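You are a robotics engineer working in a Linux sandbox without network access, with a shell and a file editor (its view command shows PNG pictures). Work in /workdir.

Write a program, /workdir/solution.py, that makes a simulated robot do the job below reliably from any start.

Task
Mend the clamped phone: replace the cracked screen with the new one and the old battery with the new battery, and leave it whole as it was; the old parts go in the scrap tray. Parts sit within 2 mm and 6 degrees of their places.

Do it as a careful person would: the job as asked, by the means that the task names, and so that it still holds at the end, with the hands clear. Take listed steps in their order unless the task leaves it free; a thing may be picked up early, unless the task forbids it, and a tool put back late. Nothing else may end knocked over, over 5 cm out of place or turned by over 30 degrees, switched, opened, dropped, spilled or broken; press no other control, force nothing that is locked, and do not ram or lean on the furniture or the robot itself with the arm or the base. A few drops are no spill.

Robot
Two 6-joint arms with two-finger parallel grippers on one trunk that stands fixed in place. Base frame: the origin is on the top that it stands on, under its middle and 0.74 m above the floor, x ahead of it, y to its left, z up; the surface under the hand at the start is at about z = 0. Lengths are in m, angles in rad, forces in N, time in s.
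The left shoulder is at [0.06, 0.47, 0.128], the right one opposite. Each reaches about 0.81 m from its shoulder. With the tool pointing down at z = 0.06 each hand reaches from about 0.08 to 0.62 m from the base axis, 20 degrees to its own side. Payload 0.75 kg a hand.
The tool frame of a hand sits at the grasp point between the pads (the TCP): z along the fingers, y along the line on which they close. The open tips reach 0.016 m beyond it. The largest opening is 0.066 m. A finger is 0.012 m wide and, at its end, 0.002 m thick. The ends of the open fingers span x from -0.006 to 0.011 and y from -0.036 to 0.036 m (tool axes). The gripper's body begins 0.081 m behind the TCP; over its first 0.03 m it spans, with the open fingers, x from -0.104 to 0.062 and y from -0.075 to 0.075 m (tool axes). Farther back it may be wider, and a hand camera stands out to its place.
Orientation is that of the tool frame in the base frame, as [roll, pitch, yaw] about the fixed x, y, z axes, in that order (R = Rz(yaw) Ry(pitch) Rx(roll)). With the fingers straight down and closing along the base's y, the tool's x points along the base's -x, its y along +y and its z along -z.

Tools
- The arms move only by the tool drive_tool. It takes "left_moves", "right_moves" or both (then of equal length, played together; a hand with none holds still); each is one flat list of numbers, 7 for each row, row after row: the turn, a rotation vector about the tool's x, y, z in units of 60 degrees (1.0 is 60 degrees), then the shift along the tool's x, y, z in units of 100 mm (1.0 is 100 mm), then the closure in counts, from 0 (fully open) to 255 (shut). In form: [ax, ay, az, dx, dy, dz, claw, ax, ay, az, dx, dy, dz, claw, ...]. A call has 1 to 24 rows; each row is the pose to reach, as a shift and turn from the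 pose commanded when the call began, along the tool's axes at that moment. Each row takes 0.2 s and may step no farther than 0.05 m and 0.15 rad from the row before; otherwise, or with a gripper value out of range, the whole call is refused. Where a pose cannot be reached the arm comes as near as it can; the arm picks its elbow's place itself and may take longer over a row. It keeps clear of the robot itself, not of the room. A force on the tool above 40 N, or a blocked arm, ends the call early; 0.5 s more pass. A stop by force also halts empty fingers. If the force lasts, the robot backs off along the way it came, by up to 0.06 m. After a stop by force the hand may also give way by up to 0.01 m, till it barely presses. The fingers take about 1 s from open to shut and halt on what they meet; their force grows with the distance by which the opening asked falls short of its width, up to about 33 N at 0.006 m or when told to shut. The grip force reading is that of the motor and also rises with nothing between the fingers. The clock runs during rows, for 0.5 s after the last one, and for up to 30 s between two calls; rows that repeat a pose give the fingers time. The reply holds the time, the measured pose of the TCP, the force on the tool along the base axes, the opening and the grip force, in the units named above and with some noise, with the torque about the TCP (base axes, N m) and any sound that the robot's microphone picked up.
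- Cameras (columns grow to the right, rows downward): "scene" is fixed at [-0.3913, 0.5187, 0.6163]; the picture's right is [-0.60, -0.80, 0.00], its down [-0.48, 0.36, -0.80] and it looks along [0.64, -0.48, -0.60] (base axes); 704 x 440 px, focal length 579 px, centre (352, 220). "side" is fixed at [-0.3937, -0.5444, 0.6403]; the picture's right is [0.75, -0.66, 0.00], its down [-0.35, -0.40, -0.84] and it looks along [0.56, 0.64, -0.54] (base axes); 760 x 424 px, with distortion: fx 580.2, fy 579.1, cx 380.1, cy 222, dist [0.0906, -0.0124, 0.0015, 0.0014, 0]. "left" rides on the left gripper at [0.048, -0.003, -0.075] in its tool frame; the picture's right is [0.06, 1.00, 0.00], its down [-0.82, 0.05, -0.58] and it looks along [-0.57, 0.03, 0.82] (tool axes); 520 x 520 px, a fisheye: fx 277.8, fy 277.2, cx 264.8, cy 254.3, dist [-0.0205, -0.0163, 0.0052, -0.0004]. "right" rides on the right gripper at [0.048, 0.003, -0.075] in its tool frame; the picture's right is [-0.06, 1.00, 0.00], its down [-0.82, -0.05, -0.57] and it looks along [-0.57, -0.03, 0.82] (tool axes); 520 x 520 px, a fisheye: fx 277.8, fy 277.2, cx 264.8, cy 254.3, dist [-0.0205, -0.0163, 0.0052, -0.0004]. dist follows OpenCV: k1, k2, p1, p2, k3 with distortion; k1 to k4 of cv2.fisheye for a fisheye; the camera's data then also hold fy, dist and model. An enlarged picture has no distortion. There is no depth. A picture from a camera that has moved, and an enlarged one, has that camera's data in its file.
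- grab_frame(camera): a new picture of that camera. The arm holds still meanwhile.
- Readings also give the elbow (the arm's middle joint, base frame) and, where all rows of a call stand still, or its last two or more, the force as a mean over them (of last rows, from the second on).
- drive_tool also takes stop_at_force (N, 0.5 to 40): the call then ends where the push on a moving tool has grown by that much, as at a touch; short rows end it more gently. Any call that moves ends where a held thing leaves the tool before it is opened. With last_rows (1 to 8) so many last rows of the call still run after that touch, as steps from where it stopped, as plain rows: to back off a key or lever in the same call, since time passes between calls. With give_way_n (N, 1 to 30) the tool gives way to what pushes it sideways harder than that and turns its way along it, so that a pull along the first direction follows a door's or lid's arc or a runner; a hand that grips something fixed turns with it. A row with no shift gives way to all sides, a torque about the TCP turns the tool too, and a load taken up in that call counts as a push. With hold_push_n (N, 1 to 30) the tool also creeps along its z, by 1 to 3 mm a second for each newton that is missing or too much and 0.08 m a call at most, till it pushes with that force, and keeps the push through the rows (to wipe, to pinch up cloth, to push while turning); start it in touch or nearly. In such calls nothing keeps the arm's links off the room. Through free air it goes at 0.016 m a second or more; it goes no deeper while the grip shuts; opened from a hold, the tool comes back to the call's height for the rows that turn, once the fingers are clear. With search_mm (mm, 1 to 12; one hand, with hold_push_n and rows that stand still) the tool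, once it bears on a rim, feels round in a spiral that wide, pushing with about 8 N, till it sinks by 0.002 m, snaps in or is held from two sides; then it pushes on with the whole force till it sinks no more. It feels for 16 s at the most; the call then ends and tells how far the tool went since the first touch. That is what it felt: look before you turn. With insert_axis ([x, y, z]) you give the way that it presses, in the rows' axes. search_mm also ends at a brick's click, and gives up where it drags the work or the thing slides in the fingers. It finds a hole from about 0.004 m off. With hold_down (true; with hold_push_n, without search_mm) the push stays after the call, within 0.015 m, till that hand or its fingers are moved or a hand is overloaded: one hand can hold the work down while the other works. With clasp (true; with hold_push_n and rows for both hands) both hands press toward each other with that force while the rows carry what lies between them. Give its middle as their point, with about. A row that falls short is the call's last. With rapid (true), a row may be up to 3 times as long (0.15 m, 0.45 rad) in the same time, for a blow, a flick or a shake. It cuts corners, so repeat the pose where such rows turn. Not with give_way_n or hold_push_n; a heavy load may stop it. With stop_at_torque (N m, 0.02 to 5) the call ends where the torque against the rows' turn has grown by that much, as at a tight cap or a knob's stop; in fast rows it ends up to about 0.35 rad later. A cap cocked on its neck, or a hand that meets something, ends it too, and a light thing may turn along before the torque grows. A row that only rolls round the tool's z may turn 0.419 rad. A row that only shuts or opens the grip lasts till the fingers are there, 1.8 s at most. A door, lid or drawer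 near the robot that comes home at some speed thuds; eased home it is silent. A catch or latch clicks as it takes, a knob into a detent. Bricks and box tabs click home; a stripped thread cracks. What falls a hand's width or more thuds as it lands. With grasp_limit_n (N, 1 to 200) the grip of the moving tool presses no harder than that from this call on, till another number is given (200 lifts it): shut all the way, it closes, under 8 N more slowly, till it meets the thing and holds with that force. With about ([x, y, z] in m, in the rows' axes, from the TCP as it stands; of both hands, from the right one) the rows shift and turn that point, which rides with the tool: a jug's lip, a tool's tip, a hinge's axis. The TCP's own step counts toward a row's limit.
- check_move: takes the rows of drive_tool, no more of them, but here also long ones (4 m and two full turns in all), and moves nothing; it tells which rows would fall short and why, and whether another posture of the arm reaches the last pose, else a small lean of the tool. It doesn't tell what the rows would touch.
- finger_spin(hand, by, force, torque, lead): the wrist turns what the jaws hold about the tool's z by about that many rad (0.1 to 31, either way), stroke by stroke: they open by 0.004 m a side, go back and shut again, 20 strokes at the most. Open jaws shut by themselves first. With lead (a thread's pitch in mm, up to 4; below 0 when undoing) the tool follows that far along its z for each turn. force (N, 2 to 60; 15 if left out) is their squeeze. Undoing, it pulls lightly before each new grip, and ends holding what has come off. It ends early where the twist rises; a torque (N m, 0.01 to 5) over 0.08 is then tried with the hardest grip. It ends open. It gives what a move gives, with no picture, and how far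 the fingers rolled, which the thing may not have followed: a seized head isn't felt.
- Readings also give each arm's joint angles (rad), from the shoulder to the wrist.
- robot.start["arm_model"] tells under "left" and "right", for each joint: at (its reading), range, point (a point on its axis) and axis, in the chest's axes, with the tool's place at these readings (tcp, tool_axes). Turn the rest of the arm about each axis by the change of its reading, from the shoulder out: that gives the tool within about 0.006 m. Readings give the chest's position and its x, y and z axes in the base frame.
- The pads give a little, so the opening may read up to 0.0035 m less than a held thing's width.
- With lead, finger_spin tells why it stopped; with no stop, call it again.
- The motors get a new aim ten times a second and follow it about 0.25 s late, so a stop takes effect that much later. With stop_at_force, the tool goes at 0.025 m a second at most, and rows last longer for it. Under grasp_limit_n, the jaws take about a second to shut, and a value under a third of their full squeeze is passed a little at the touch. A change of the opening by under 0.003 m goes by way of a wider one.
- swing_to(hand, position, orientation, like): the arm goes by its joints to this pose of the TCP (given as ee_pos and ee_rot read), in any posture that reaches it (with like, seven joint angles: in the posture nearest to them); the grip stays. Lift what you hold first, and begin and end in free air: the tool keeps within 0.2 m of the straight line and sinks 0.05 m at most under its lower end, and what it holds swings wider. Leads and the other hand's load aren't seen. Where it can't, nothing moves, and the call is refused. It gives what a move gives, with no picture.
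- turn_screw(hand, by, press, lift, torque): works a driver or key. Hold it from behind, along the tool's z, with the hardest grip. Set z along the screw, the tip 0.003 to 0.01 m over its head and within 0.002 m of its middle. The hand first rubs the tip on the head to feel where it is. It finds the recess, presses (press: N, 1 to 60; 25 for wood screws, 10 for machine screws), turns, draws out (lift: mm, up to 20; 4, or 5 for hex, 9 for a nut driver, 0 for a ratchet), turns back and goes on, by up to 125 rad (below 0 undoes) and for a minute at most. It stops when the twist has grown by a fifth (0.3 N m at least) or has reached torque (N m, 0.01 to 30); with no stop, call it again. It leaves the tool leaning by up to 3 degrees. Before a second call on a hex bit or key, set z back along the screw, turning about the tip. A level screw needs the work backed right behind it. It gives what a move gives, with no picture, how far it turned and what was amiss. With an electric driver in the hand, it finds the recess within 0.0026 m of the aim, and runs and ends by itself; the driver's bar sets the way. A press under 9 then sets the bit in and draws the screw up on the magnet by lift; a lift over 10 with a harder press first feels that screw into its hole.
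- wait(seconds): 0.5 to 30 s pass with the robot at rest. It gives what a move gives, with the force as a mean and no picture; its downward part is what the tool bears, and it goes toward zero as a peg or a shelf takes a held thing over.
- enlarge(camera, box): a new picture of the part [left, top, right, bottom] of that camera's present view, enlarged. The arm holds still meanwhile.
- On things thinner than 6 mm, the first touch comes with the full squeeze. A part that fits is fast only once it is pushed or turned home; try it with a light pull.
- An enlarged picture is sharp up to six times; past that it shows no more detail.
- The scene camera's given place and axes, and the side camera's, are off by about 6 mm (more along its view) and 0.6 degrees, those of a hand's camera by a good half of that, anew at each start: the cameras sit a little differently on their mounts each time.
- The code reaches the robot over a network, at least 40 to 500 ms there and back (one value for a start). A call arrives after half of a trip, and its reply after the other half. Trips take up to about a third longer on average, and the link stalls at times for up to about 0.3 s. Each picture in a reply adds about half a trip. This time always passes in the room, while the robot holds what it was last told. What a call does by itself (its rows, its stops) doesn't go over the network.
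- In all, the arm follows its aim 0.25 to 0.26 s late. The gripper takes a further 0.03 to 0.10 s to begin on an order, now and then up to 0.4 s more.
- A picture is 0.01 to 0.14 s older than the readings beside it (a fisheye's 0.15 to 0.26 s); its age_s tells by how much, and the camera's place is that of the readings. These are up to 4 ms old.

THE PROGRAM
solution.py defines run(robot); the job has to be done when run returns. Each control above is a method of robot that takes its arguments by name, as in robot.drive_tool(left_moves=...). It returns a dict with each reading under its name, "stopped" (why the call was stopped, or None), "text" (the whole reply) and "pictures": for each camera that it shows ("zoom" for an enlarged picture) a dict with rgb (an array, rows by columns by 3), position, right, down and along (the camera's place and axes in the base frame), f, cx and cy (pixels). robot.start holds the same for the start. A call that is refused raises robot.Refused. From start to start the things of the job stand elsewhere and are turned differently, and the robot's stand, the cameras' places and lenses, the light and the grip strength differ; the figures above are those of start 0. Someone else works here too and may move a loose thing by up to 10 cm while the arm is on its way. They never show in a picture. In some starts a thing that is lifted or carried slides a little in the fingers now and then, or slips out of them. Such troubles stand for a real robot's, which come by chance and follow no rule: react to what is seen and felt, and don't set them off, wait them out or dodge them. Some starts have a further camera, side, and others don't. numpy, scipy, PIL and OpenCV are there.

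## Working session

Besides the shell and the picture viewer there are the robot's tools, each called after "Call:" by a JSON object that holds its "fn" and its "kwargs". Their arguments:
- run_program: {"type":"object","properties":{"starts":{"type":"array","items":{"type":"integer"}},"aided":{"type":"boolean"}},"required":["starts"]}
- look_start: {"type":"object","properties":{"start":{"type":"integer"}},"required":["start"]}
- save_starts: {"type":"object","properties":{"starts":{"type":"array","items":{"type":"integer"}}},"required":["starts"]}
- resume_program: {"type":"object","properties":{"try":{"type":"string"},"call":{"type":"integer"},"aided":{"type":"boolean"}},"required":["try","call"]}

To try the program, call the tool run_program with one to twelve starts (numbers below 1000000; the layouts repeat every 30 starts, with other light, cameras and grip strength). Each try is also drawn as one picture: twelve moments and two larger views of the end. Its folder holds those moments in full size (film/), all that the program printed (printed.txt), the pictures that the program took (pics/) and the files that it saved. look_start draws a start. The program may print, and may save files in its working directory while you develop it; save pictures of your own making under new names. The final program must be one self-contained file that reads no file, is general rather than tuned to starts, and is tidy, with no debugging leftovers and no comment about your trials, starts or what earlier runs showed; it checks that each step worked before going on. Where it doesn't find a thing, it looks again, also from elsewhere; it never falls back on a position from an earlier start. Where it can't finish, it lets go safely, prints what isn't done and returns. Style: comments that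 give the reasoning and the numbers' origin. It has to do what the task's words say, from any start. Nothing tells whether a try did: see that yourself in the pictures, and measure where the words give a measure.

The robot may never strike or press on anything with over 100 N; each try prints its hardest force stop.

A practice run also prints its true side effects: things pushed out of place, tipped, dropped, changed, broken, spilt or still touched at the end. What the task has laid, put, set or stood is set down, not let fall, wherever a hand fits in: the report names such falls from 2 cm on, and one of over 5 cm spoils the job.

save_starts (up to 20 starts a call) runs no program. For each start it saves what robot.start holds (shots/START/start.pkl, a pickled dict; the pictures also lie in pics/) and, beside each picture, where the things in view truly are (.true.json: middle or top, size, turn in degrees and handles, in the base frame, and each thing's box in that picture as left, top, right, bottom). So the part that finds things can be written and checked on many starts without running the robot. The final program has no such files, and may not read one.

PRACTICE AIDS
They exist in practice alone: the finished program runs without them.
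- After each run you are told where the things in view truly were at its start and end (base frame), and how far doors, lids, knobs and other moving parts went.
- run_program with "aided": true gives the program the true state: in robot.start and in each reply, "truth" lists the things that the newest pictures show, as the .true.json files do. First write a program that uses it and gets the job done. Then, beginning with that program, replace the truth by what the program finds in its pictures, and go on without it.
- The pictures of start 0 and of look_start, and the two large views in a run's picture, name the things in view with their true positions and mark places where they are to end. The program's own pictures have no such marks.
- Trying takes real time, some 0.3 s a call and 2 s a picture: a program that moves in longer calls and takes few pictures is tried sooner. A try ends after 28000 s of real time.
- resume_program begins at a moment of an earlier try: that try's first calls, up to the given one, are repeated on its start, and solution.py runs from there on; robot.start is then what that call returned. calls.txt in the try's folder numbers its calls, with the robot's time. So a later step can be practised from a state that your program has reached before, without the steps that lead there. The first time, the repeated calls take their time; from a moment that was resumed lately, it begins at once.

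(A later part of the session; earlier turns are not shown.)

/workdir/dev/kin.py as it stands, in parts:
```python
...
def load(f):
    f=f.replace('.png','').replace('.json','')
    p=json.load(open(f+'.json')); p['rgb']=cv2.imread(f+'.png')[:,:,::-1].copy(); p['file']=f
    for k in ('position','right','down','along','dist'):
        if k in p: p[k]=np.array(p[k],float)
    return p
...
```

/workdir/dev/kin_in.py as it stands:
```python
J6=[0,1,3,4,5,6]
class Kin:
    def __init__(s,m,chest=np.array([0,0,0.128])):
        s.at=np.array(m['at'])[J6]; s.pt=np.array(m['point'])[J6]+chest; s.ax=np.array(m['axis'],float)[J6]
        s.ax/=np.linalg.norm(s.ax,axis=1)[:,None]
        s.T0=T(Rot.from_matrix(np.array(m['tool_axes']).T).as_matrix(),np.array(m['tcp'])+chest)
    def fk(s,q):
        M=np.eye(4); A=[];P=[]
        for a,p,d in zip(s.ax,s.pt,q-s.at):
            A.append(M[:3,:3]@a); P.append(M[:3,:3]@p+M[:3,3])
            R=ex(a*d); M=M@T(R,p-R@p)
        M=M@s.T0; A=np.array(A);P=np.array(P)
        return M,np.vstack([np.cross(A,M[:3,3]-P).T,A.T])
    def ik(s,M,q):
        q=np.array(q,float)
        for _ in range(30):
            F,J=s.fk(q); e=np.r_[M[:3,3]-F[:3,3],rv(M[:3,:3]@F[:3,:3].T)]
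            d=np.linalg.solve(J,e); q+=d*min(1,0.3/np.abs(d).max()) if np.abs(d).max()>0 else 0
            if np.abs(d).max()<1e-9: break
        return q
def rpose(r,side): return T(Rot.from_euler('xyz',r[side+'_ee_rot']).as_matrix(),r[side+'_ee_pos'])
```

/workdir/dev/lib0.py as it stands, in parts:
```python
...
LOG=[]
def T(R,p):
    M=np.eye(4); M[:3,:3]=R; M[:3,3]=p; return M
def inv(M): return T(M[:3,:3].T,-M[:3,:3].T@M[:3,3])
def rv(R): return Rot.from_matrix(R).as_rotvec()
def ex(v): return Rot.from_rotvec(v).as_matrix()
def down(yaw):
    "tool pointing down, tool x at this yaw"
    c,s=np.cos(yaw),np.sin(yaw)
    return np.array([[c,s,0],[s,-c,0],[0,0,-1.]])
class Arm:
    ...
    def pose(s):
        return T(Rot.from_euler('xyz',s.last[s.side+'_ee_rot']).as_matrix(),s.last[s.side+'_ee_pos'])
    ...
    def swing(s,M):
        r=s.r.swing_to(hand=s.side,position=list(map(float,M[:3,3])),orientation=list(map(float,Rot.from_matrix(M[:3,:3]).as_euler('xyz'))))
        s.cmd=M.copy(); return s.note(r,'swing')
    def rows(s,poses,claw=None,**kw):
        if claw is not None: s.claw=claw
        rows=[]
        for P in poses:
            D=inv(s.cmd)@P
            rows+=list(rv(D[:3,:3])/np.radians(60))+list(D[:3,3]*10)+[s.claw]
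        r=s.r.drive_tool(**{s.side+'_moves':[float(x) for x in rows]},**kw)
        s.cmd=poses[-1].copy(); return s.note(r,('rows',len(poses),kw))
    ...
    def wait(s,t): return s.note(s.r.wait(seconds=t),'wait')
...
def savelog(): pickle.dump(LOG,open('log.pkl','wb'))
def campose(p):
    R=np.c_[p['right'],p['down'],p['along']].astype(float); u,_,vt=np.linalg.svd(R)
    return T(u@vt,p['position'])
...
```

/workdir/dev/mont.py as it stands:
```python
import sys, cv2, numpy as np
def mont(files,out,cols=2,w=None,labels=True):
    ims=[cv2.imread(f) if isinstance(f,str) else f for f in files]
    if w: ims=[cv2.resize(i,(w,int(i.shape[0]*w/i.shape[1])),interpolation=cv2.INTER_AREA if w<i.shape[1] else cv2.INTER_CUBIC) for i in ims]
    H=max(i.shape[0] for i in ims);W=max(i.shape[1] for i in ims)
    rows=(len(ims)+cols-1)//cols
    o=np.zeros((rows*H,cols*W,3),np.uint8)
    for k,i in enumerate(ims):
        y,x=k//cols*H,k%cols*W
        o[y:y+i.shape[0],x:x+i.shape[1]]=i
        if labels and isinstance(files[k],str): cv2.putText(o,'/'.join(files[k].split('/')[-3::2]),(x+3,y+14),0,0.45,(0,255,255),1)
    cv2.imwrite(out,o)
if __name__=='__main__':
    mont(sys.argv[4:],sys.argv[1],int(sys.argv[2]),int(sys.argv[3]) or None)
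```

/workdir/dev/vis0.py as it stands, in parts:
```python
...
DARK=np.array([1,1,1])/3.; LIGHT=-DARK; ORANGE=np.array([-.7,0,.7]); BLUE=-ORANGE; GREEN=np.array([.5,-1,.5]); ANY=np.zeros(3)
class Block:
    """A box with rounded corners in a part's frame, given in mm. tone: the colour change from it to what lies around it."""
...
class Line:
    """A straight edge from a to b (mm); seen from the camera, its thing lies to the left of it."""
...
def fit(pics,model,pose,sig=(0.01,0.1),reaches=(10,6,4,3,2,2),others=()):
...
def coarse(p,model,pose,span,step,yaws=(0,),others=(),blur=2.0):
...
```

```bash
cd /workdir; cat >> dev/dv.py <<'EOF'
def holder_model(screen=True):
    m=[Block((-40,40),(-98,98),(0,6),1,DARK,1,gap=4),
      Block((-20,20),(67.2,79.2),(6,23),0.5,ORANGE,0.6,sides='xXY',gap=1.5),
      Block((-20,20),(-79.2,-67.2),(6,23),0.5,ORANGE,0.6,sides='xXy',gap=1.5),
      Block((-29,29),(-65,65),(6,24),0),Block((-8,8),(-100,-80),(6,23),0)]
    if screen: m+=[Block((-29.8,29.8),(-66,66),(29,29.2),6.5,DARK,0,top=True,gap=3)]
    return m
FP=dict(a=(9.48,-.07,16.04),b=(-.8,-.26,15.57),c=(-17.29,4.44,-29),d=(17.21,20.66,-26))
def finger_model(o=66):
    m=[]
    for sg in (1,-1):
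        A,B,C,D=[(x,sg*(o/2+y),z) for x,y,z in FP.values()]
        for u,v,n,tr in ((D,A,14,(0.0,0.93)),(A,B,8,(0.2,0.8)),(B,C,16,(0.04,1))):
            m.append(Line(u,v,DARK,n,tr) if sg>0 else Line(v,u,DARK,n,(1-tr[1],1-tr[0])))
    return m
def cam_cal(st,side):
    p=st['pictures'][side]; N=inv(campose(p))@rpose(st,side); m=finger_model()
    M,sc=coarse(p,m,N,0.008,0.0005,blur=2)
    return fit([p],m,M,sig=(0.004,0.005),reaches=(12,8,6,4,3,2))[0]
EOF
cat > dev/a1.py <<'EOF'
from dv import *
np.set_printoptions(precision=1)
D=[]
for s in (0,2,3):
    st=pickle.load(open(f'runs/007_start{s}/start.pkl','rb')); log=pickle.load(open(f'runs/007_start{s}/log.pkl','rb'))
    ph=np.array([t['centre'] for t in st['truth'] if t['name']=='cracked screen'][0]); ph[2]=0; W=T(np.eye(3),ph)
    for side in ('right','left'):
        K=Kin(st['arm_model'][side]); CT=cam_cal(st,side); rec=[]
        for e in log:
            if e['side']!=side or 'tag' not in e: continue
            M=rpose(e['r'],side); q=np.array(e['r'][side+'_joint angles'])[J6]; qm=K.ik(M,q); qc=K.ik(e['cmd'],q)
            d=dict(s=s,side=side,K=K,q=qm,qr=q,e=qc-qm,tag=e['tag'],M=M)
            if 'pic' in e:
                p=e['pic']; m=holder_model()
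                M1,sc=coarse(p,m,CT@inv(M)@W,0.024,0.0015,np.radians([-6,-4,-2,0,2,4,6]),blur=2)
                M2,info=fit([p],m,M1,sig=(0.01,0.04),reaches=(8,6,4,3,2,2))
                d['true']=W@inv(M2)@CT; d['good']=info['good']
            rec.append(d)
        print(s,side)
        for i in range(0,len(rec),4):
            a,b,c,d=rec[i:i+4]; sg=np.array([1,1,-1,1,1,1])
            print('  mid',(b['e']+d['e'])/2*1e3,'f',(d['e']-b['e'])/2e-3*sg,'f0',(c['e']-a['e'])/2e-3*sg,end=' ')
            if 'true' in b:
                E=lambda x:np.r_[(x['true'][:3,3]-x['M'][:3,3])*1e3,np.degrees(rv(x['true'][:3,:3]@x['M'][:3,:3].T))]
                print('E',E(b),'dE',E(d)-E(b),'%.2f'%b['good'],end='')
            print()
        D+=rec
pickle.dump(D,open('dev/a1.pkl','wb'))
EOF
python3 dev/a1.py | sed 's/  */ /g'
```

```text
0 right
 mid [ 0.1 -25. -5.3 0.7 -4.2 -0.4] f [ 4.7 12.7 7.1 4.2 0.7 4.3] f0 [ 5.1 13.5 8.3 4.2 1.1 4.7] E [-3.7 6.4 1.1 1.8 -1. -3.7] dE [ 0.1 0.3 0.5 -0. 0.1 0. ] 0.75
 mid [ 0.9 -19.7 -12.8 1.2 2.1 -0.6] f [ 4.2 12.8 8.8 3.6 4.9 3. ] f0 [ 4.5 12.5 7.8 3.7 3.2 2.3] E [-1.8 6.2 0.5 1.5 -0.6 -3.7] dE [ 1.4 -0. -0.7 0. 0.7 -0. ] 0.71
 mid [ 0.1 -16.9 -18.4 1.6 5. -1.5] f [ 5.6 15.1 10.9 0.2 5.2 5.5] f0 [ 5.7 15.1 10.6 0.9 4.1 5.5] E [-5. 7.1 0.6 1.4 -1.9 -3.9] dE [-0.2 0.4 -0.1 -0. -0. 0. ] 0.67
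 mid [ 0.3 -17.4 -8.5 0.1 -0.9 -0.1] f [ 3.9 11.3 8.7 2.9 1.8 3.1] f0 [ 4.3 12.2 10.2 2.9 2.4 3.5] E [-2.5 12.6 2.7 -0.1 -0.8 -3.8] dE [ 0.3 0.5 -0.2 -0. 0.1 0. ] 0.74
 mid [ -1.7 -12.8 -10.9 0.6 0.6 -1.8] f [3.7 7.6 6.8 2.2 2.9 1.3] f0 [3.9 7.4 7. 2.7 1.5 0.8] 
 mid [-0.2 -9.1 -7.7 0.3 -1.3 -0. ] f [ 8.6 7.4 9.5 -1.2 3.3 12.7] f0 [ 9. 8.1 11.1 -1.2 4.2 13. ] 
0 left
 mid [ -2.7 -22. -8.1 0.8 -2.3 -2.3] f [ 5.4 16.6 11.8 1. 5.7 8.4] f0 [ 5.7 16.6 11.6 1.4 4.6 8.6] E [-3.2 -4.3 -2.4 -0.3 -1.1 1.4] dE [ 0.1 -0. 0.3 0. 0.1 -0. ] 0.81
 mid [ -0.4 -21.5 -9.8 0.2 -1.2 1.1] f [ 4.7 10.6 4. 1.7 2.5 4.6] f0 [ 5.4 11.2 4. 1.7 1.9 5.3] E [-1.3 -3.8 -0.5 0.1 -0.7 1.2] dE [ 0.5 -3.7 1.2 1. -0. -0.2] 0.76
 mid [ 0.1 -21.9 -7.2 -0.8 -4. -0.7] f [ 3.9 11.5 5.1 3. 1.7 2.8] f0 [ 4. 11.7 5. 3.3 0.4 2.8] E [ 2.5 -2.4 1.4 -1.5 3.3 1.1] dE [-6.5 -1.7 -4.5 0.8 -4.9 0.3] 0.66
 mid [ 0. -15. -10.3 0.9 0.2 -0.1] f [5.3 9.1 5. 1.7 0.2 6.3] f0 [ 5.5 9.4 5.8 2.3 -0.1 6.3] E [-1.7 -3.7 -1.9 -0.4 -0.8 1.3] dE [ 0.2 -0.1 -0.3 0.1 0. -0. ] 0.89
 mid [ 1.4 -11.4 -8.9 -2.8 -1.8 3.3] f [ 5.6 6.5 4.4 2.9 -0.9 7.4] f0 [6.5 7.4 5.8 2.1 0.2 8.7] 
 mid [ 0.3 -12. -8.3 0.6 -0.3 0.8] f [ 4. 8.1 7.2 3.1 2. -1.3] f0 [ 4.5 8.2 8. 3.4 1.8 -0.9] 
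2 right
 mid [ -1.5 -22.5 -5.5 -1.1 -3.2 -3.5] f [ 4.8 10.8 7.9 1.1 6.3 6.6] f0 [ 5.1 11.6 9.3 1.1 6.8 6.9] E [-4.2 2.5 1.6 1.7 0.4 -0.9] dE [ 0.1 0.2 -0.1 0. 0. -0. ] 0.86
 mid [ 1. -19.8 -3.3 3.5 -5.5 -0.6] f [ 5. 16.1 15. 2.4 6.7 9. ] f0 [ 5.3 17. 16.4 2.5 7.4 9.3] E [-2.4 4. 1. 1.4 0.8 -0.9] dE [ 0.8 2.3 1.4 -0.6 0.1 0.2] 0.71
 mid [ 2.1 -19. -11.3 -0.3 -0.9 2.8] f [ 3.5 10.1 2. 3.9 -3.3 6.5] f0 [ 3.8 10.9 3.1 4. -3. 6.8] E [-5. 3.7 0.5 0.7 -0.2 -1.1] dE [-0.4 -0.2 0.2 0. 0. 0. ] 0.64
 mid [ 0.4 -10.5 -11.3 0.8 1. 3.8] f [ 3.7 6.6 3.3 1.1 -0.6 5.3] f0 [ 4.2 6.5 3.6 0.6 -1.6 4.5] E [-3.6 9.7 3.1 0.1 0.4 -1.3] dE [ 0.5 0.1 0.2 -0.1 0.2 0.1] 0.66
 mid [ 2.4 -10.7 -9.7 2.2 -1.2 4.2] f [2. 8.6 7.2 1.4 3. 2.4] f0 [2.4 9. 8.3 1. 3.3 3. ] 
 mid [ 2.8 -8.5 -9.7 -1.7 1.1 2.7] f [2.4 3.8 4.7 3. 0.7 1.6] f0 [2.5 3.9 5.4 3.3 0.3 1.6] 
2 left
 mid [ -0.3 -22. -9.6 1.9 0. 0.2] f [ 2.9 12.8 7.5 2.5 3.6 5.8] f0 [ 2.7 14.1 9.6 3.4 5.2 5.5] E [ 1.2 -0.1 1.3 0.2 -1. 1.5] dE [-0.1 -0.2 -0.4 -0. 0. 0. ] 0.81
 mid [ 0.9 -23.6 -8. 0.1 1.1 3.5] f [ 1.8 10.7 1.7 5. -1.4 2.6] f0 [ 2.6 11.2 2.3 4.1 -1.7 2.4] E [ 3. -4.2 2.8 1.7 -0.3 0.8] dE [ 0.4 -0. -0.6 -0.1 0.2 0.2] 0.64
 mid [ 0.1 -26.1 -4.8 0.5 -4.6 0.8] f [ 4.6 17.6 13.5 2.2 4.9 4.5] f0 [ 4.9 18.6 14.9 2.1 5.3 3.7] E [ 0.8 0.3 0.9 0.1 -1.8 1.6] dE [-0.6 0. 0. -0.1 -0.1 -0. ] 0.67
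 mid [ -0.6 -19.2 -6.4 0.1 -2.2 2. ] f [4.2 8.7 6.7 1.6 3.9 4.8] f0 [4.5 9.4 7.7 1.6 4.2 5.1] E [ 5.7 0.2 -6.5 -1. 1.2 1. ] dE [0.4 0.1 0.7 0.2 0.3 0.1] 0.70
 mid [ 2. -11.3 -7.3 -1.8 -2.4 1.4] f [ 4.1 7.5 6.2 2.4 -0.5 4.1] f0 [4.2 8.3 7.7 3.1 0.9 3. ] 
 mid [ -0.5 -10.1 -5.3 0.5 -5.2 -1.5] f [ 6. 5.7 5.3 2.1 -1. 7.6] f0 [ 6.2 6.2 6.5 2.1 -0.2 7.9] 
3 right
 mid [ -1. -24.2 -8.2 2.7 -0.7 1.4] f [ 6.3 17.1 14. -0.2 5.6 3.4] f0 [ 6.7 18. 15.5 -0.2 6.3 3.8] E [-6.4 7.2 2.1 3. 0.5 3.1] dE [ 0.2 0. -0.1 -0.1 -0.1 0.1] 0.79
 mid [ -1.1 -21.2 -14. 2.6 1.9 -3.5] f [ 3.9 16. 13. 3.3 6.5 3.1] f0 [ 4.2 16.9 14.3 3.3 6.9 3.4] E [-4.2 6.7 1.4 3.2 0.4 3.2] dE [ 0.1 0.2 -0.1 -0.2 0. 0.1] 0.80
 mid [ 1.1 -25. -7.3 -0.4 -1.7 4. ] f [ 4.8 15.5 11. 2.1 5.9 5.6] f0 [ 5.1 16.4 11.9 2.1 5.9 5.9] E [-6.7 8.6 1.2 2.5 0.5 2.8] dE [-0.6 -0.3 0.1 0. -0.2 0.2] 0.69
 mid [ 0.8 -17.7 -8.6 0.7 -0. 1.2] f [ 4.6 11.2 7.5 4. 1.5 4.6] f0 [ 5.1 12.1 9.1 4. 2.1 5.1] E [-4.9 14. 4.2 1.3 0.3 2.6] dE [ 0.5 0.3 0.2 -0.2 0.2 0.1] 0.68
 mid [ 1.1 -12.2 -7.5 0.9 -1.5 -0.6] f [5.4 6.2 7.8 2.8 2.8 5.2] f0 [6. 6.8 9.2 2.4 3.3 6. ] 
 mid [ 0.1 -5.8 -11.1 4.1 -1.7 2.2] f [3. 4.5 6.2 2.3 2.2 3.1] f0 [3.4 5.5 7.5 2.3 2.6 3.4] 
3 left
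 mid [ 0.4 -26.6 -2.5 -0.6 -5.4 1. ] f [ 3.6 12.8 5.3 4.8 -0. 4.1] f0 [ 3.8 12.9 5. 5.3 -1.3 4.3] E [ 0.3 -6.1 -2.6 1. -5.2 -1.7] dE [ 0.1 -1. 0. 0.3 -0. 0.1] 0.83
 mid [ -1.4 -20.7 -11.9 2.9 2. -0. ] f [ 4.1 15.6 9.2 3.1 1.3 1.1] f0 [ 4.4 16.6 10.6 3.1 1.7 1.4] E [ 2.9 -2.7 -2.4 0.2 -3.9 -1. ] dE [ 0.9 4.3 -0.8 -1.8 0.4 0.4] 0.56
 mid [ 0. -19.8 -17.1 -0. 5.6 1.3] f [ 4.2 12.8 3.7 4.6 -0.4 1. ] f0 [ 4.5 13.8 4.8 4.6 -0.1 -0.7] E [ 5.7 -5. 1.6 -0.5 -0.9 -2. ] dE [ 0.9 -0.6 -0.8 0.5 -0.3 0.3] 0.70
 mid [ -1.4 -17.9 -8.9 -0.1 2.4 1.3] f [ 3.8 10. 6.7 0.7 2.7 4.6] f0 [ 3.8 10.3 7.3 1.3 2.1 4.5] E [ 8.9 5.2 -13. -1.8 -1.5 -2.8] dE [2.5 0.8 0.3 0.5 2.6 1.5] 0.45
 mid [ -1.2 -12.8 -9.7 -1. 0.1 -2.6] f [ 5.7 10.9 9.3 0.7 2.7 5. ] f0 [ 5.6 11.3 10.1 1.5 2.5 4.5] 
 mid [ -2.2 -11.2 -8.1 2. -0.4 -0.3] f [5.4 5.9 4.9 1.2 2.9 3.9] f0 [5.5 5.5 5.1 1.8 1.6 4.3] 
```

```bash
cd /workdir; cat > dev/a2.py <<'EOF'
from dv import *
np.set_printoptions(precision=1)
for s in (0,3):
    st=pickle.load(open(f'runs/007_start{s}/start.pkl','rb')); log=pickle.load(open(f'runs/007_start{s}/log.pkl','rb'))
    for side in ('right','left'):
        K=Kin(st['arm_model'][side]); rec=[]
        for e in log:
            if e['side']!=side or 'tag' not in e or e['tag'][0]!='b': continue
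            M=rpose(e['r'],side); q=np.array(e['r'][side+'_joint angles'])[J6]; F=K.fk(q)[0]; qc=K.ik(e['cmd'],q)
            c=(inv(M)@campose(e['pic'])) if 'pic' in e else np.eye(4)
            rec.append((qc-q,(M[:3,3]-F[:3,3])*1e3,rv(M[:3,:3]@F[:3,:3].T)*1e3,c[:3,3]*1e3,q))
        print(s,side)
        for b,d in zip(rec[::2],rec[1::2]):
            print('  mid',(b[0]+d[0])/2*1e3,'f',(d[0]-b[0])/2e-3*np.array([1,1,-1,1,1,1]),'ee-fk',b[1],d[1],b[2],'cam',b[3],d[3])
EOF
python3 dev/a2.py | sed 's/  */ /g'
```

```text
0 right
 mid [ -0.4 -24.6 -5.8 0.8 -4.3 0.5] f [ 4. 13. 6. 4. -0. 4.5] ee-fk [-0. 0.3 0.4] [ 0.6 -0.2 -0.5] [ 0.9 -0.1 -0.5] cam [ 47.5 2.1 -73.9] [ 47.2 2.1 -74.1]
 mid [ 1. -19.6 -12.4 1.2 2.3 -0. ] f [ 4. 11.5 7. 3.5 3.5 2.5] ee-fk [-0.2 0.1 -0.4] [-0.1 -0.2 -0. ] [-1.4 0.9 -0.8] cam [ 47.2 2.3 -74.1] [ 47.1 2.3 -73.9]
 mid [ -0.9 -18.4 -16. 2.9 4.3 -1.8] f [ 6. 14. 9.5 0. 4.5 6. ] ee-fk [ 0.4 -0.3 -0. ] [-0. -0.5 0.2] [-0. 1.5 -0.8] cam [ 47.5 3.5 -74. ] [ 47. 4. -73.6]
 mid [ 1. -16.9 -9. 0.2 -0.8 0.5] f [ 4.5 10.5 9. 2.5 0.5 3.5] ee-fk [-0.2 -0.2 -0.5] [-0.1 0.6 0.3] [-2. 1.7 -0.3] cam [ 47.4 2.5 -73.9] [ 47.2 2.2 -73.8]
 mid [ -2.3 -12.9 -11.5 1. 0.6 -2.6] f [4.5 7.5 7. 1.5 2.5 2.5] ee-fk [ 0.2 -0.1 0.2] [0.3 0.3 0.3] [0.9 0.6 0.2] cam [0. 0. 0.] [0. 0. 0.]
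 mid [-0.1 -9. -8.2 0.9 -0.5 -0.6] f [ 8. 8. 10.5 -1. 3.5 11. ] ee-fk [-0.3 -0.2 -0. ] [0.1 0.2 0.2] [-0.6 0.4 -0.5] cam [0. 0. 0.] [0. 0. 0.]
0 left
 mid [ -3.3 -22.2 -7.3 0.6 -3.1 -2.3] f [ 5.5 16.5 12. 1. 5.5 9. ] ee-fk [ 0.3 0.3 -0.3] [ 0.3 0.1 -0. ] [ 0.4 -0.1 -0. ] cam [ 46.9 -3.4 -74.5] [ 47.2 -3.3 -74.7]
 mid [ -0.3 -21.2 -10. -0. -1.5 0.7] f [ 4. 10.5 4.5 2.5 3. 4.5] ee-fk [-0.1 -0.1 -0.3] [ 0.2 -0. 0.1] [ 0.5 -0.9 -1.2] cam [ 47.2 -3.4 -74.6] [ 47.5 -3.3 -74.8]
 mid [ 0.1 -22.3 -5.9 -0.8 -5.4 0.3] f [ 3.5 11. 4. 3.5 0.5 2.5] ee-fk [-0.1 -0. -0.1] [ 0.1 0.1 -0.2] [ 0.2 -0.5 0.7] cam [ 48.3 -3.5 -74.4] [ 48.3 -3.9 -74.5]
 mid [ 0.1 -14.9 -9.9 -0. 0.2 -0.2] f [ 4.5 8.5 4.5 2.5 -0. 6.5] ee-fk [-0. 0. -0.2] [ 0.2 0.3 -0. ] [ 1.5 -1. -1.8] cam [ 47.4 -3.3 -74.7] [ 47.1 -3.5 -74.4]
 mid [ 1.2 -12.2 -8.1 -2.3 -1.9 3.9] f [ 6. 7. 5.5 3.5 -0. 7. ] ee-fk [-0.1 0.4 -0.1] [-0.2 -0.2 0.2] [-0.3 -0.4 1.7] cam [0. 0. 0.] [0. 0. 0.]
 mid [ 0.3 -11.8 -8.1 0.2 -0.6 1.4] f [ 4.5 8. 6.5 2.5 1.5 -1. ] ee-fk [ 0.1 -0.1 0.1] [ 0. 0.1 -0.3] [-0.1 0.1 0.9] cam [0. 0. 0.] [0. 0. 0.]
3 right
 mid [ -1. -23. -9.6 2.2 0.1 1.9] f [ 6. 17.5 14.5 0.5 6. 4.5] ee-fk [ 0.1 0. -0.2] [ 0.2 0.1 -0.3] [-0.9 -0.9 0.9] cam [ 48.5 1.9 -74. ] [ 48.7 2. -74. ]
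 mid [ -1.7 -20.8 -14.7 2.1 3. -3.2] f [ 4.5 16. 13. 2.5 6. 3.5] ee-fk [ 0.4 -0.5 0.1] [ 0.2 -0.1 0. ] [-0.9 0.9 -1.1] cam [ 48.1 2.1 -73.8] [ 48.3 2. -73.8]
 mid [ 0.8 -24.4 -8.9 -0.7 -1.7 3.5] f [ 5. 15.5 11.5 1.5 6. 5.5] ee-fk [ 0.3 0.1 -0. ] [0.4 0.3 0.3] [ 0.7 0.1 -0.3] cam [ 47. 2.5 -73.7] [ 47.1 2.4 -73.7]
 mid [ 0.8 -19.2 -7.6 0.6 -0.7 1.4] f [ 4.5 11.5 8. 4. 1.5 5.5] ee-fk [-0.2 -0.2 0.4] [ 0. -0. 0.4] [ 0.8 -0.7 0.9] cam [ 48.5 1.8 -74. ] [ 48.2 2. -73.7]
 mid [ 0.2 -11.6 -8.3 -0.1 -1.3 -0.1] f [5. 6. 8. 2.5 2.5 5. ] ee-fk [ 0.3 -0.2 -0.1] [ 0.7 -0.3 0.1] [-1. 0.1 -1. ] cam [0. 0. 0.] [0. 0. 0.]
 mid [ 1.4 -5.6 -11.4 3.3 -1.4 3. ] f [3.5 4.5 7. 1.5 2.5 4.5] ee-fk [-0.3 -0.1 -0.2] [-0.1 0.3 0.3] [-0.8 0.3 1.5] cam [0. 0. 0.] [0. 0. 0.]
3 left
 mid [ 0.5 -25.4 -2.7 -0.4 -5.5 1. ] f [ 3.5 11.5 3. 5. -2.5 4.5] ee-fk [-0.1 -0.1 -0.5] [-0.1 -0.1 -0.6] [ 2. 1.1 -0.6] cam [ 48.4 -3.8 -74.6] [ 48.1 -3.8 -74.6]
 mid [ -0.6 -20.5 -12.7 2. 2.5 0.4] f [ 4.5 16.5 10. 2.5 2.5 1. ] ee-fk [-0.1 -0.2 0.3] [-0.3 -0.2 -0.1] [-0.9 -1. 0. ] cam [ 48.1 -3.7 -74.5] [ 48.3 -3.5 -74.5]
 mid [ -0.1 -18.3 -18.7 0.7 6.4 0.6] f [ 3.5 12.5 3. 5. -2. 0. ] ee-fk [-0.3 -0.1 -0.3] [ 0.3 -0.2 -0.3] [ 1.8 1. -0.2] cam [ 48.8 -2.5 -74.6] [ 48.7 -2.6 -74.5]
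 mid [ -1.3 -18.5 -7.7 0.5 0.1 0.3] f [ 2.5 10. 7. 1. 2.5 3.5] ee-fk [-0.5 -0.4 -0.1] [ 0.4 -0. 0. ] [-1.2 -0.6 -1.1] cam [ 48.1 -3.7 -74.4] [ 47.9 -3.9 -74.8]
 mid [ -1.4 -13.5 -8.9 -0.6 -0.4 -3.7] f [ 5.5 11.5 9. -0. 3.5 5.5] ee-fk [-0. -0.2 0.3] [-0.2 0.4 -0.3] [-2.2 -0.8 -1.1] cam [0. 0. 0.] [0. 0. 0.]
 mid [ -2.5 -11. -9.1 1.3 0.6 0. ] f [5.5 6.5 5. 1.5 2.5 2.5] ee-fk [0.3 0.1 0.3] [ 0.2 -0.2 0.1] [ 0.4 -0.9 1.7] cam [0. 0. 0.] [0. 0. 0.]
```

```bash
cd /workdir; cat > dev/e4.py <<'EOF'
def run(robot):
    A=Arm(robot,'right'); K=Kin(robot.start['arm_model']['right'])
    Arm(robot,'left').swing(T(down(np.pi),[0.30,0.35,0.22]))
    A.swing(T(down(-np.pi/2),[0.243,0.01,0.11])); M0=A.cmd.copy()
    q0=K.ik(M0,np.array(A.last['right_joint angles'])[J6])
    def sh(tag):
        P=A.pose(); print(tag,'%.1f'%A.last['time_s'],((P[:3,3]-M0[:3,3])*1e3).round(1),((K.ik(P,q0)-q0)*1e3).round(1),A.last['right_contact_force'])
    for i in range(8): A.rows([M0]*3); sh('zero')
    sg=np.array([1,1,-1,1,1,1])
    for amp in (0.035,0.1):
        for i in range(6):
            A.rows([K.fk(q0+sg*amp*t)[0] for t in (0.3,0.6,1,1,0.75,0.5,0.25,0,0,0,0,0,0)]); sh('one%g'%amp)
    for i in range(5):
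        A.rows([K.fk(q0+sg*0.035*t)[0] for t in (0.5,1,1)]); A.rows([K.fk(q0+sg*0.035*t)[0] for t in (.75,0.5,.25,0,0,0,0,0,0)]); sh('two')
    for i in range(5):
        A.rows([K.fk(q0+sg*0.035*t)[0] for t in (0.5,1,1)]); A.rows([K.fk(q0+sg*0.035*t)[0] for t in (.75,0.5,.25,.1)]); A.rows([K.fk(q0+sg*0.035*t)[0] for t in (0,0,0,0,0,0)]); sh('three')
    for i in range(4): A.wait(3); sh('wait')
    for i in range(5): A.swing(T(M0[:3,:3],M0[:3,3]+[0,0,0.05])); A.swing(M0); A.wait(1.5); sh('swing')
EOF
cat dev/lib0.py dev/kin_in.py dev/e4.py > solution.py
```

```text
(no output)
```

Call:
{"fn": "run_program", "kwargs": {"starts": [0]}}

```text
start 0: the program ran to its end; ended at 129 s after 66 calls; force stops 0; side effects: none; picture: runs/008_start0/film.png
truly, at the start (base frame, m): new battery middle [0.226, 0.227, 0.014], turned -90.0 degrees; new screen middle [0.051, 0.234, 0.006], turned -9.0 degrees; cracked screen middle [0.243, 0.01, 0.027], turned -90.0 degrees; scrap top [0.268, -0.235, 0.004], turned -90.0 degrees; parts board middle [0.383, 0.01, 0.006], turned -90.0 degrees; scrap tray middle [0.268, -0.235, 0.012], turned -90.0 degrees; leaflet middle [0.57, -0.003, 0.133], turned -92.0 degrees; parts board middle [0.184, 0.229, 0.006], turned -90.0 degrees; earpiece middle [0.275, 0.52, 0.007], turned -90.0 degrees; key mat middle [0.211, 0.525, 0.015], turned -90.0 degrees; front shell middle [0.336, 0.565, 0.011], turned -90.0 degrees; parts board middle [0.273, 0.565, 0.006], turned -90.0 degrees; display window middle [0.275, 0.605, 0.013], turned -90.0 degrees
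truly, at the end (base frame, m): new battery middle [0.226, 0.227, 0.014], turned -90.0 degrees; new screen middle [0.051, 0.234, 0.006], turned -9.0 degrees; cracked screen middle [0.243, 0.01, 0.027], turned -90.0 degrees; scrap top [0.268, -0.235, 0.004], turned -90.0 degrees; parts board middle [0.383, 0.01, 0.006], turned -90.0 degrees; parts board middle [0.184, 0.229, 0.006], turned -90.0 degrees; scrap tray middle [0.268, -0.235, 0.012], turned -90.0 degrees; earpiece middle [0.275, 0.52, 0.007], turned -90.0 degrees; key mat middle [0.211, 0.525, 0.015], turned -90.0 degrees; front shell middle [0.336, 0.565, 0.011], turned -90.0 degrees; parts board middle [0.273, 0.565, 0.006], turned -90.0 degrees; leaflet middle [0.57, -0.003, 0.133], turned -92.0 degrees; display window middle [0.275, 0.605, 0.013], turned -90.0 degrees; small display middle [0.211, 0.61, 0.014], turned -90.0 degrees
5] [-0.9, -1.1, 0.5]
one0.035 16.4 [ -4.1  -0.9 -19.7] [ 6.2 34.8  6.3  1.8 -1.   8.4] [3.1, 9.2, 0.1]
one0.035 19.6 [ -3.9  -0.3 -18.5] [ 5.3 35.7  0.7  4.2  2.5  5.2] [2.4, 9.9, -0.5]
one0.035 22.8 [ -4.1  -0.4 -18.7] [ 6.6 36.1  0.7  1.6  3.3  4.9] [2.6, 8.9, 0.2]
one0.035 26.1 [ -3.4  -0.4 -18.4] [ 4.1 34.4  2.6  4.8  0.1  1.9] [2.2, 9.0, -0.4]
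one0.035 29.3 [ -3.9  -0.3 -18.6] [ 5.1 34.2  3.6  4.8 -0.7  0.9] [2.5, 8.4, 0.1]
one0.035 32.6 [ -4.1  -1.7 -18.9] [ 4.  30.9 10.5  5.9 -1.7  0.7] [4.0, 9.2, 1.2]
one0.1 35.8 [ -4.1  -0.8 -18.3] [ 7.7 33.1  4.5 -1.9  1.1 11.4] [3.5, 8.8, -0.2]
one0.1 39.1 [ -3.6  -0.3 -18.3] [ 5.3 34.6  1.9  2.8  0.8  8.4] [3.6, 9.6, 1.5]
one0.1 42.3 [ -2.4  -2.2 -19.2] [ 4.2 31.3 10.8 -3.4 -2.8  7.1] [2.0, 9.4, 0.6]
one0.1 45.6 [ -2.4  -0.3 -17.7] [ 3.4 33.1  2.5  1.9 -1.7  6.6] [3.4, 8.7, 1.2]
one0.1 48.8 [ -2.3  -1.1 -17.8] [ 3.5 34.8 -0.2 -0.3  4.7  5. ] [3.8, 9.4, 0.4]
one0.1 52.1 [ -2.1  -2.4 -17.8] [ 1.1 28.4 11.   2.7 -2.1  6.2] [3.4, 9.4, 0.1]
two 55.8 [ -3.8  -0.9 -17.5] [ 3.9 33.4  1.3  6.3  4.9  8.6] [2.8, 9.1, -0.1]
two 59.5 [ -3.9  -1.4 -17.9] [ 5.6 30.2  8.3  1.4 -0.6  5.9] [2.5, 9.6, 0.4]
two 63.1 [ -2.6  -0.4 -18.3] [ 2.6 37.3 -2.9  4.9  4.9 -1.5] [3.5, 9.4, -0.8]
two 66.8 [ -2.9  -0.7 -18.8] [ 3.5 37.3 -1.1  3.4  4.6  1.6] [1.2, 5.7, -0.7]
two 70.5 [ -3.9  -0.6 -17.6] [ 6.5 32.8  2.7  0.5  2.   7.9] [4.0, 8.7, -0.3]
three 75.0 [ -4.2  -0.1 -18.7] [ 5.7 34.6  3.3  4.9 -0.8  3.5] [3.2, 9.8, -0.1]
three 79.6 [ -3.5  -0.5 -18.5] [ 5.4 36.4 -0.6  1.6  4.3  3.7] [2.9, 7.1, -0.5]
three 84.1 [ -3.1  -0.3 -18.2] [ 4.6 36.  -1.   2.3  3.2  4.7] [3.0, 8.5, 0.4]
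three 88.7 [ -3.4  -0.2 -17.5] [ 4.8 33.2  1.5  3.3  0.7  2.8] [2.3, 9.7, -0.3]
three 93.3 [ -2.4  -0.4 -17.5] [ 3.2 36.2 -3.7  2.3  5.7  5.4] [2.2, 7.0, -0.7]
wait 96.9 [ -2.1  -0.7 -17. ] [ 2.2 33.7 -0.9  3.   3.6  4.2] [1.7, 6.9, 0.4]
wait 100.5 [ -1.8  -0.9 -16.5] [ 1.5 33.  -1.4  3.   4.8  3.6] [1.9, 6.0, 0.4]
wait 104.2 [ -1.5  -1.1 -16. ] [ 0.8 32.4 -2.   3.   6.   2.9] [1.3, 4.5, -1.1]
wait 107.8 [ -1.3  -1.3 -15.7] [ 0.9 30.4  0.5  1.4  3.9  3.1] [1.7, 4.4, 0.2]
swing 112.0 [ -0.9  -1.  -11.9] [ 0.3 22.   2.1  1.8  1.2  1.4] [1.4, 5.1, 1.1]
swing 116.2 [ -0.9  -1.1 -11.8] [ 0.2 21.6  2.5  1.8  1.2  2.3] [1.4, 5.0, 1.4]
swing 120.3 [ -0.8  -1.3 -11.6] [-0.4 19.3  5.8  2.5 -1.7  1.6] [0.9, 4.3, 1.0]
swing 124.5 [ -0.8  -1.  -10.7] [-0.2 19.9  1.6  2.5  1.8  0.8] [1.5, 3.7, 1.3]
swing 128.7 [ -0.7  -0.9 -10.6] [ 0.1 18.3  4.1  1.3 -1.6  1.3] [1.3, 3.4, 0.7]
```

```bash
cd /workdir; head -22 runs/008_start0/printed.txt | sed 's/  */ /g'
```

```text
zero 4.4 [ 1. -2.2 -6.3] [-3.5 10.5 3.1 0.5 3.7 -0.3] [-1.0, -1.1, 1.4]
zero 5.6 [ 0.9 -2.3 -6.5] [-4.1 10.7 3.5 2.3 3.8 -1.2] [-1.3, -0.9, 1.1]
zero 6.9 [ 0.9 -2.3 -6.7] [-3.9 12.3 1.4 1.6 6.2 -0.8] [0.2, -1.7, 0.6]
zero 8.1 [ 0.8 -2.3 -7.1] [-3.7 12.4 2.6 1.6 4.9 -0.6] [-0.1, -0.9, 0.6]
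zero 9.4 [ 0.7 -2.3 -7.3] [-3.5 12.3 3.3 1.6 4.2 -0.4] [-0.9, -1.6, 0.2]
zero 10.6 [ 0.7 -2.4 -7.5] [-3.6 12.1 4.5 1.6 3.3 -0.5] [-0.7, -2.3, 0.4]
zero 11.9 [ 0.7 -2.5 -7.7] [-3.5 12.6 4.3 1.3 4. -0.4] [-0.5, -1.2, 0.8]
zero 13.1 [ 0.7 -2.6 -7.8] [-3.6 12.2 5.2 1.3 3.4 -0.5] [-0.9, -1.1, 0.5]
one0.035 16.4 [ -4.1 -0.9 -19.7] [ 6.2 34.8 6.3 1.8 -1. 8.4] [3.1, 9.2, 0.1]
one0.035 19.6 [ -3.9 -0.3 -18.5] [ 5.3 35.7 0.7 4.2 2.5 5.2] [2.4, 9.9, -0.5]
one0.035 22.8 [ -4.1 -0.4 -18.7] [ 6.6 36.1 0.7 1.6 3.3 4.9] [2.6, 8.9, 0.2]
one0.035 26.1 [ -3.4 -0.4 -18.4] [ 4.1 34.4 2.6 4.8 0.1 1.9] [2.2, 9.0, -0.4]
one0.035 29.3 [ -3.9 -0.3 -18.6] [ 5.1 34.2 3.6 4.8 -0.7 0.9] [2.5, 8.4, 0.1]
one0.035 32.6 [ -4.1 -1.7 -18.9] [ 4. 30.9 10.5 5.9 -1.7 0.7] [4.0, 9.2, 1.2]
one0.1 35.8 [ -4.1 -0.8 -18.3] [ 7.7 33.1 4.5 -1.9 1.1 11.4] [3.5, 8.8, -0.2]
one0.1 39.1 [ -3.6 -0.3 -18.3] [ 5.3 34.6 1.9 2.8 0.8 8.4] [3.6, 9.6, 1.5]
one0.1 42.3 [ -2.4 -2.2 -19.2] [ 4.2 31.3 10.8 -3.4 -2.8 7.1] [2.0, 9.4, 0.6]
one0.1 45.6 [ -2.4 -0.3 -17.7] [ 3.4 33.1 2.5 1.9 -1.7 6.6] [3.4, 8.7, 1.2]
one0.1 48.8 [ -2.3 -1.1 -17.8] [ 3.5 34.8 -0.2 -0.3 4.7 5. ] [3.8, 9.4, 0.4]
one0.1 52.1 [ -2.1 -2.4 -17.8] [ 1.1 28.4 11. 2.7 -2.1 6.2] [3.4, 9.4, 0.1]
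two 55.8 [ -3.8 -0.9 -17.5] [ 3.9 33.4 1.3 6.3 4.9 8.6] [2.8, 9.1, -0.1]
two 59.5 [ -3.9 -1.4 -17.9] [ 5.6 30.2 8.3 1.4 -0.6 5.9] [2.5, 9.6, 0.4]
```

```bash
cd /workdir; python3 - <<'EOF'
import sys; sys.path.insert(0,'/workdir/dev')
from dv import *
D=pickle.load(open('dev/a1.pkl','rb')); D=[d for d in D if d['tag'][0]=='a']
X=[];Y=[];F=[]
for b,d in zip(D[::2],D[1::2]):
    M,J=b['K'].fk(b['q']); X.append([J[2,1],J[2,2],1]); Y.append((b['e']+d['e'])/2e-3); F.append((d['e']-b['e'])/2e-3*np.array([1,1,-1,1,1,1]))
X,Y,F=map(np.array,(X,Y,F))
for nm,Z in (('sag',Y),('f',F)):
    print(nm,Z.mean(0),Z.std(0))
    for j in (1,2):
        c=np.linalg.lstsq(X,Z[:,j],rcond=None)[0]; c2=np.linalg.lstsq(X[:,[j-1,2]],Z[:,j],rcond=None)[0]; print(j,c,np.std(X@c-Z[:,j]),c2,np.std(X[:,[j-1,2]]@c2-Z[:,j]))
print(X.min(0),X.max(0))
EOF
cat > dev/e5.py <<'EOF'
def run(robot):
    A=Arm(robot,'right'); K=Kin(robot.start['arm_model']['right'])
    Arm(robot,'left').swing(T(down(np.pi),[0.30,0.35,0.22]))
    A.swing(T(down(-np.pi/2),[0.243,0.01,0.11])); M0=A.cmd.copy()
    q0=K.ik(M0,np.array(A.last['right_joint angles'])[J6]); rng=np.random.default_rng(0)
    def model(q):
        J=K.fk(q)[1]; r=-J[2,1]
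        return np.array([0,-52*r+5,-9,0.5,-0.8,0])*1e-3, np.array([4.6,27*r-0.5,8,2.4,2.5,4.5])*1e-3
    for method in ('ff','ff2','dither','dither2'):
        bias=np.zeros(6); E=[]
        for t in range(10):
            G=T(ex(rng.normal(size=3)*0.004)@M0[:3,:3],M0[:3,3]+rng.normal(size=3)*0.003); qg=K.ik(G,q0); es=[]
            for it in range(4):
                q=K.ik(A.pose(),q0); sag,f=model(q); d=qg-q; mid=qg+sag+bias
                if method=='ff': qs=[mid+0.9*f*np.clip(d/0.001,-1,1)]*4+[mid]
                elif method=='ff2': qs=[mid+0.8*f*np.clip(d/0.002,-1,1)]*6+[mid]
                elif method=='dither': qs=[mid+f*np.where(d>0,1,-1)*a for a in (1.3,1.3,-1.3,1.2,-1.1,1.0,-0.9,0.8,-0.7,0.6,-0.4,0)]
                else: qs=[mid+f*np.array([1,1,-1,1,1,1])*a for a in (1.6,-1.6,1.5,-1.4,1.3,-1.2,1.1,-1,0.9,-0.8,0.7,-0.6,0.4,0)]
                A.rows([K.fk(x)[0] for x in qs]); P=A.pose()
                bias+=(0.5 if method[0]=='f' else 0.7)*(qg-K.ik(P,q0))
                es.append(np.r_[(P[:3,3]-G[:3,3])*1e3,np.degrees(np.linalg.norm(rv(P[:3,:3]@G[:3,:3].T)))])
            E.append(es)
        E=np.array(E); print(method,'bias',(bias*1e3).round(1)); print(np.sqrt((E[1:]**2).mean(0)).round(2).tolist())
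EOF
cat dev/lib0.py dev/kin_in.py dev/e5.py > solution.py
```

```text
sag [  0.0503 -17.5177  -9.0503   0.6822  -0.9245   0.4071] [1.2991 5.6741 3.2006 1.4587 2.5692 2.0815]
1 [  62.8642 -114.2307  -23.1402] 2.00894746587397 [52.1037  4.2832] 2.023192944786819
2 [ -8.1698 127.8778  23.2712] 3.164900453502649 [45.1158  3.5589] 3.169888209535876
f [ 4.7475 11.274   8.3461  2.4381  2.3696  4.6269] [1.2963 3.8954 3.4466 1.3504 2.5735 2.7481]
1 [-35.5597  23.5991   2.9909] 1.915086819151375 [-33.3367  -2.6746] 1.9157267713535602
2 [-13.2226  45.3233  15.4807] 3.3226563033334218 [-88.6252 -16.4233] 3.3350878410744333
[-0.5467 -0.2914  1.    ] [-0.2573 -0.2659  1.    ]
```

Call:
{"fn": "run_program", "kwargs": {"starts": [0,3], "aided": true}}

```text
start 0: the program ran to its end; ended at 412 s after 162 calls; force stops 0; side effects: none; picture: runs/009_start0/film.png
truly, at the start (base frame, m): new battery middle [0.226, 0.227, 0.014], turned -90.0 degrees; new screen middle [0.051, 0.234, 0.006], turned -9.0 degrees; cracked screen middle [0.243, 0.01, 0.027], turned -90.0 degrees; scrap top [0.268, -0.235, 0.004], turned -90.0 degrees; parts board middle [0.383, 0.01, 0.006], turned -90.0 degrees; scrap tray middle [0.268, -0.235, 0.012], turned -90.0 degrees; leaflet middle [0.57, -0.003, 0.133], turned -92.0 degrees; parts board middle [0.184, 0.229, 0.006], turned -90.0 degrees; earpiece middle [0.275, 0.52, 0.007], turned -90.0 degrees; key mat middle [0.211, 0.525, 0.015], turned -90.0 degrees; front shell middle [0.336, 0.565, 0.011], turned -90.0 degrees; parts board middle [0.273, 0.565, 0.006], turned -90.0 degrees; display window middle [0.275, 0.605, 0.013], turned -90.0 degrees
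truly, at the end (base frame, m): new battery middle [0.226, 0.227, 0.014], turned -90.0 degrees; new screen middle [0.051, 0.234, 0.006], turned -9.0 degrees; cracked screen middle [0.243, 0.01, 0.027], turned -90.0 degrees; scrap top [0.268, -0.235, 0.004], turned -90.0 degrees; parts board middle [0.383, 0.01, 0.006], turned -90.0 degrees; parts board middle [0.184, 0.229, 0.006], turned -90.0 degrees; scrap tray middle [0.268, -0.235, 0.012], turned -90.0 degrees; earpiece middle [0.275, 0.52, 0.007], turned -90.0 degrees; key mat middle [0.211, 0.525, 0.015], turned -90.0 degrees; front shell middle [0.336, 0.565, 0.011], turned -90.0 degrees; parts board middle [0.273, 0.565, 0.006], turned -90.0 degrees; leaflet middle [0.57, -0.003, 0.133], turned -92.0 degrees; display window middle [0.275, 0.605, 0.013], turned -90.0 degrees; small display middle [0.211, 0.61, 0.014], turned -90.0 degrees
ff bias [-0.3  2.  -5.2  0.1  6.   0.2]
[[1.07, 1.25, 0.47, 0.3], [1.05, 0.93, 1.07, 0.35], [0.75, 1.38, 1.39, 0.36], [0.43, 0.81, 0.8, 0.21]]
ff2 bias [-1.8 -0.3 -2.6 -1.   0.9  0.1]
[[1.23, 1.1, 0.94, 0.34], [0.88, 0.74, 0.59, 0.26], [0.69, 0.78, 0.87, 0.34], [0.76, 0.71, 1.17, 0.24]]
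dither bias [-2.3 -3.1  0.2  0.5  0.1  0.3]
[[0.76, 0.69, 1.97, 0.32], [0.72, 0.9, 2.52, 0.17], [0.93, 1.05, 2.49, 0.27], [0.53, 0.75, 2.34, 0.35]]
dither2 bias [-5.  -3.4 -0.6 -0.6 -1.4 -2.1]
[[1.56, 1.31, 1.84, 0.38], [0.95, 0.55, 1.36, 0.24], [0.85, 0.62, 1.21, 0.27], [0.65, 0.4, 1.23, 0.24]]

start 3: the program ran to its end; ended at 401 s after 162 calls; force stops 0; side effects: none; picture: runs/009_start3/film.png
truly, at the start (base frame, m): new battery middle [0.35, 0.26, 0.014], turned -117.0 degrees; new screen middle [0.172, 0.058, 0.003], turned 156.0 degrees; cracked screen middle [0.293, 0.01, 0.027], turned -90.0 degrees; scrap top [0.318, -0.235, 0.004], turned -90.0 degrees; scrap tray middle [0.318, -0.235, 0.012], turned -90.0 degrees; parts board middle [0.314, 0.28, 0.006], turned -117.0 degrees; parts board middle [0.433, 0.01, 0.006], turned -90.0 degrees; leaflet middle [0.62, 0.007, 0.133], turned -92.0 degrees; earpiece middle [0.325, 0.52, 0.007], turned -90.0 degrees; key mat middle [0.261, 0.525, 0.015], turned -90.0 degrees
truly, at the end (base frame, m): new battery middle [0.35, 0.26, 0.014], turned -117.0 degrees; new screen middle [0.172, 0.058, 0.003], turned 156.0 degrees; cracked screen middle [0.293, 0.01, 0.027], turned -90.0 degrees; scrap top [0.318, -0.235, 0.004], turned -90.0 degrees; parts board middle [0.314, 0.28, 0.006], turned -117.0 degrees; parts board middle [0.433, 0.01, 0.006], turned -90.0 degrees; key mat middle [0.261, 0.525, 0.015], turned -90.0 degrees; earpiece middle [0.325, 0.52, 0.007], turned -90.0 degrees; scrap tray middle [0.318, -0.235, 0.012], turned -90.0 degrees; parts board middle [0.323, 0.565, 0.006], turned -90.0 degrees; front shell middle [0.386, 0.565, 0.011], turned -90.0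 degrees; display window middle [0.325, 0.605, 0.013], turned -90.0 degrees; small display middle [0.261, 0.61, 0.014], turned -90.0 degrees; leaflet middle [0.62, 0.007, 0.133], turned -92.0 degrees
ff bias [ 0.1 -0.5 -1.1  2.   3.4  1.3]
[[1.79, 0.82, 1.48, 0.29], [0.88, 0.82, 1.54, 0.24], [0.51, 0.98, 0.74, 0.28], [0.32, 0.58, 0.64, 0.22]]
ff2 bias [-1.9  2.4 -1.   0.2  1.3 -1.6]
[[1.21, 1.07, 1.56, 0.3], [0.72, 0.75, 1.28, 0.27], [0.63, 0.69, 0.81, 0.26], [0.52, 0.83, 0.72, 0.31]]
dither bias [ 0.7 -0.3 -4.3 -0.1 -2.  -0.1]
[[0.89, 0.8, 2.19, 0.34], [0.48, 0.61, 2.57, 0.29], [0.53, 0.75, 2.15, 0.32], [0.68, 0.39, 1.83, 0.23]]
dither2 bias [ 0.4 -1.7 -5.  -1.2  2.6  1.8]
[[1.45, 0.94, 1.97, 0.4], [1.05, 0.9, 1.07, 0.3], [0.67, 1.0, 1.62, 0.29], [0.75, 0.73, 1.13, 0.27]]
```

```bash
cd /workdir; cat > dev/e6.py <<'EOF'
def run(robot):
    A=Arm(robot,'right'); K=Kin(robot.start['arm_model']['right'])
    Arm(robot,'left').swing(T(down(np.pi),[0.30,0.35,0.22]))
    A.swing(T(down(-np.pi/2),[0.243,0.01,0.14])); M0=A.cmd.copy()
    q0=K.ik(M0,np.array(A.last['right_joint angles'])[J6])
    def sh(tag):
        r=robot.enlarge(camera='right',box=[150,10,380,270]); LOG[-1]['pic']=r['pictures']['zoom']; LOG[-1]['tag']=tag; LOG[-1]['r2']={k:v for k,v in r.items() if k!='pictures'}
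    sg=np.array([1,1,-1,1,1,1])
    for i in range(3): A.rows([M0]*3); sh('zero')
    for i in range(8):
        A.rows([K.fk(q0+sg*0.035*t)[0] for t in (0.3,0.6,1,1,0.75,0.5,0.25,0,0,0,0,0,0)]); sh('one')
    for i in range(5): A.rows([M0]*3); sh('zero')
    for i in range(14): A.rows([K.fk(q0-sg*0.001*(i+1))[0]]*4); sh('ramp')
    savelog()
EOF
cat dev/lib0.py dev/kin_in.py dev/e6.py > solution.py
cat > dev/a3.py <<'EOF'
from dv import *
np.set_printoptions(precision=2,formatter={'float':lambda v:'%5.1f'%v})
st=pickle.load(open('shots/0/start.pkl','rb')); log=pickle.load(open(sorted(glob.glob('runs/*/log.pkl'))[-1],'rb')); W=T(np.eye(3),[0.243,0.01,0]); K=Kin(st['arm_model']['right']); CT=cam_cal(st,'right'); m=holder_model()
off=None; ref=None
for e in log:
    if 'pic' not in e: continue
    p=e['pic']; M=rpose(e['r'],'right'); C=campose(p)
    if off is None: M1,sc=coarse(p,m,inv(T(ex(np.radians([1.8,-1,-3.75]))@C[:3,:3],C[:3,3]+[-.011,.004,.006]))@W,0.008,0.001,blur=3)
    else: M1=off@inv(C)@W
    M2,info=fit([p],m,M1,sig=(0.01,0.04),reaches=(8,6,4,3,2,2,2)); off=M2@inv(W)@C
    tr=W@inv(M2)@CT; cm=C@inv(campose(st['pictures']['right']))@rpose(st,'right'); q=np.array(e['r']['right_joint angles'])[J6]; qc=K.ik(e['cmd'],q)
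    if ref is None: ref=(tr,cm,M)
    d=lambda a,b:np.r_[(a[:3,3]-b[:3,3])*1e3,rv(a[:3,:3]@b[:3,:3].T)*1e3]
    print(e['tag'][:3],'true',d(tr,ref[0]),'cam',d(cm,ref[1]),'ee',d(M,ref[2]),'q-qc',(q-qc)*1e3)
EOF
```

```text
(no output)
```

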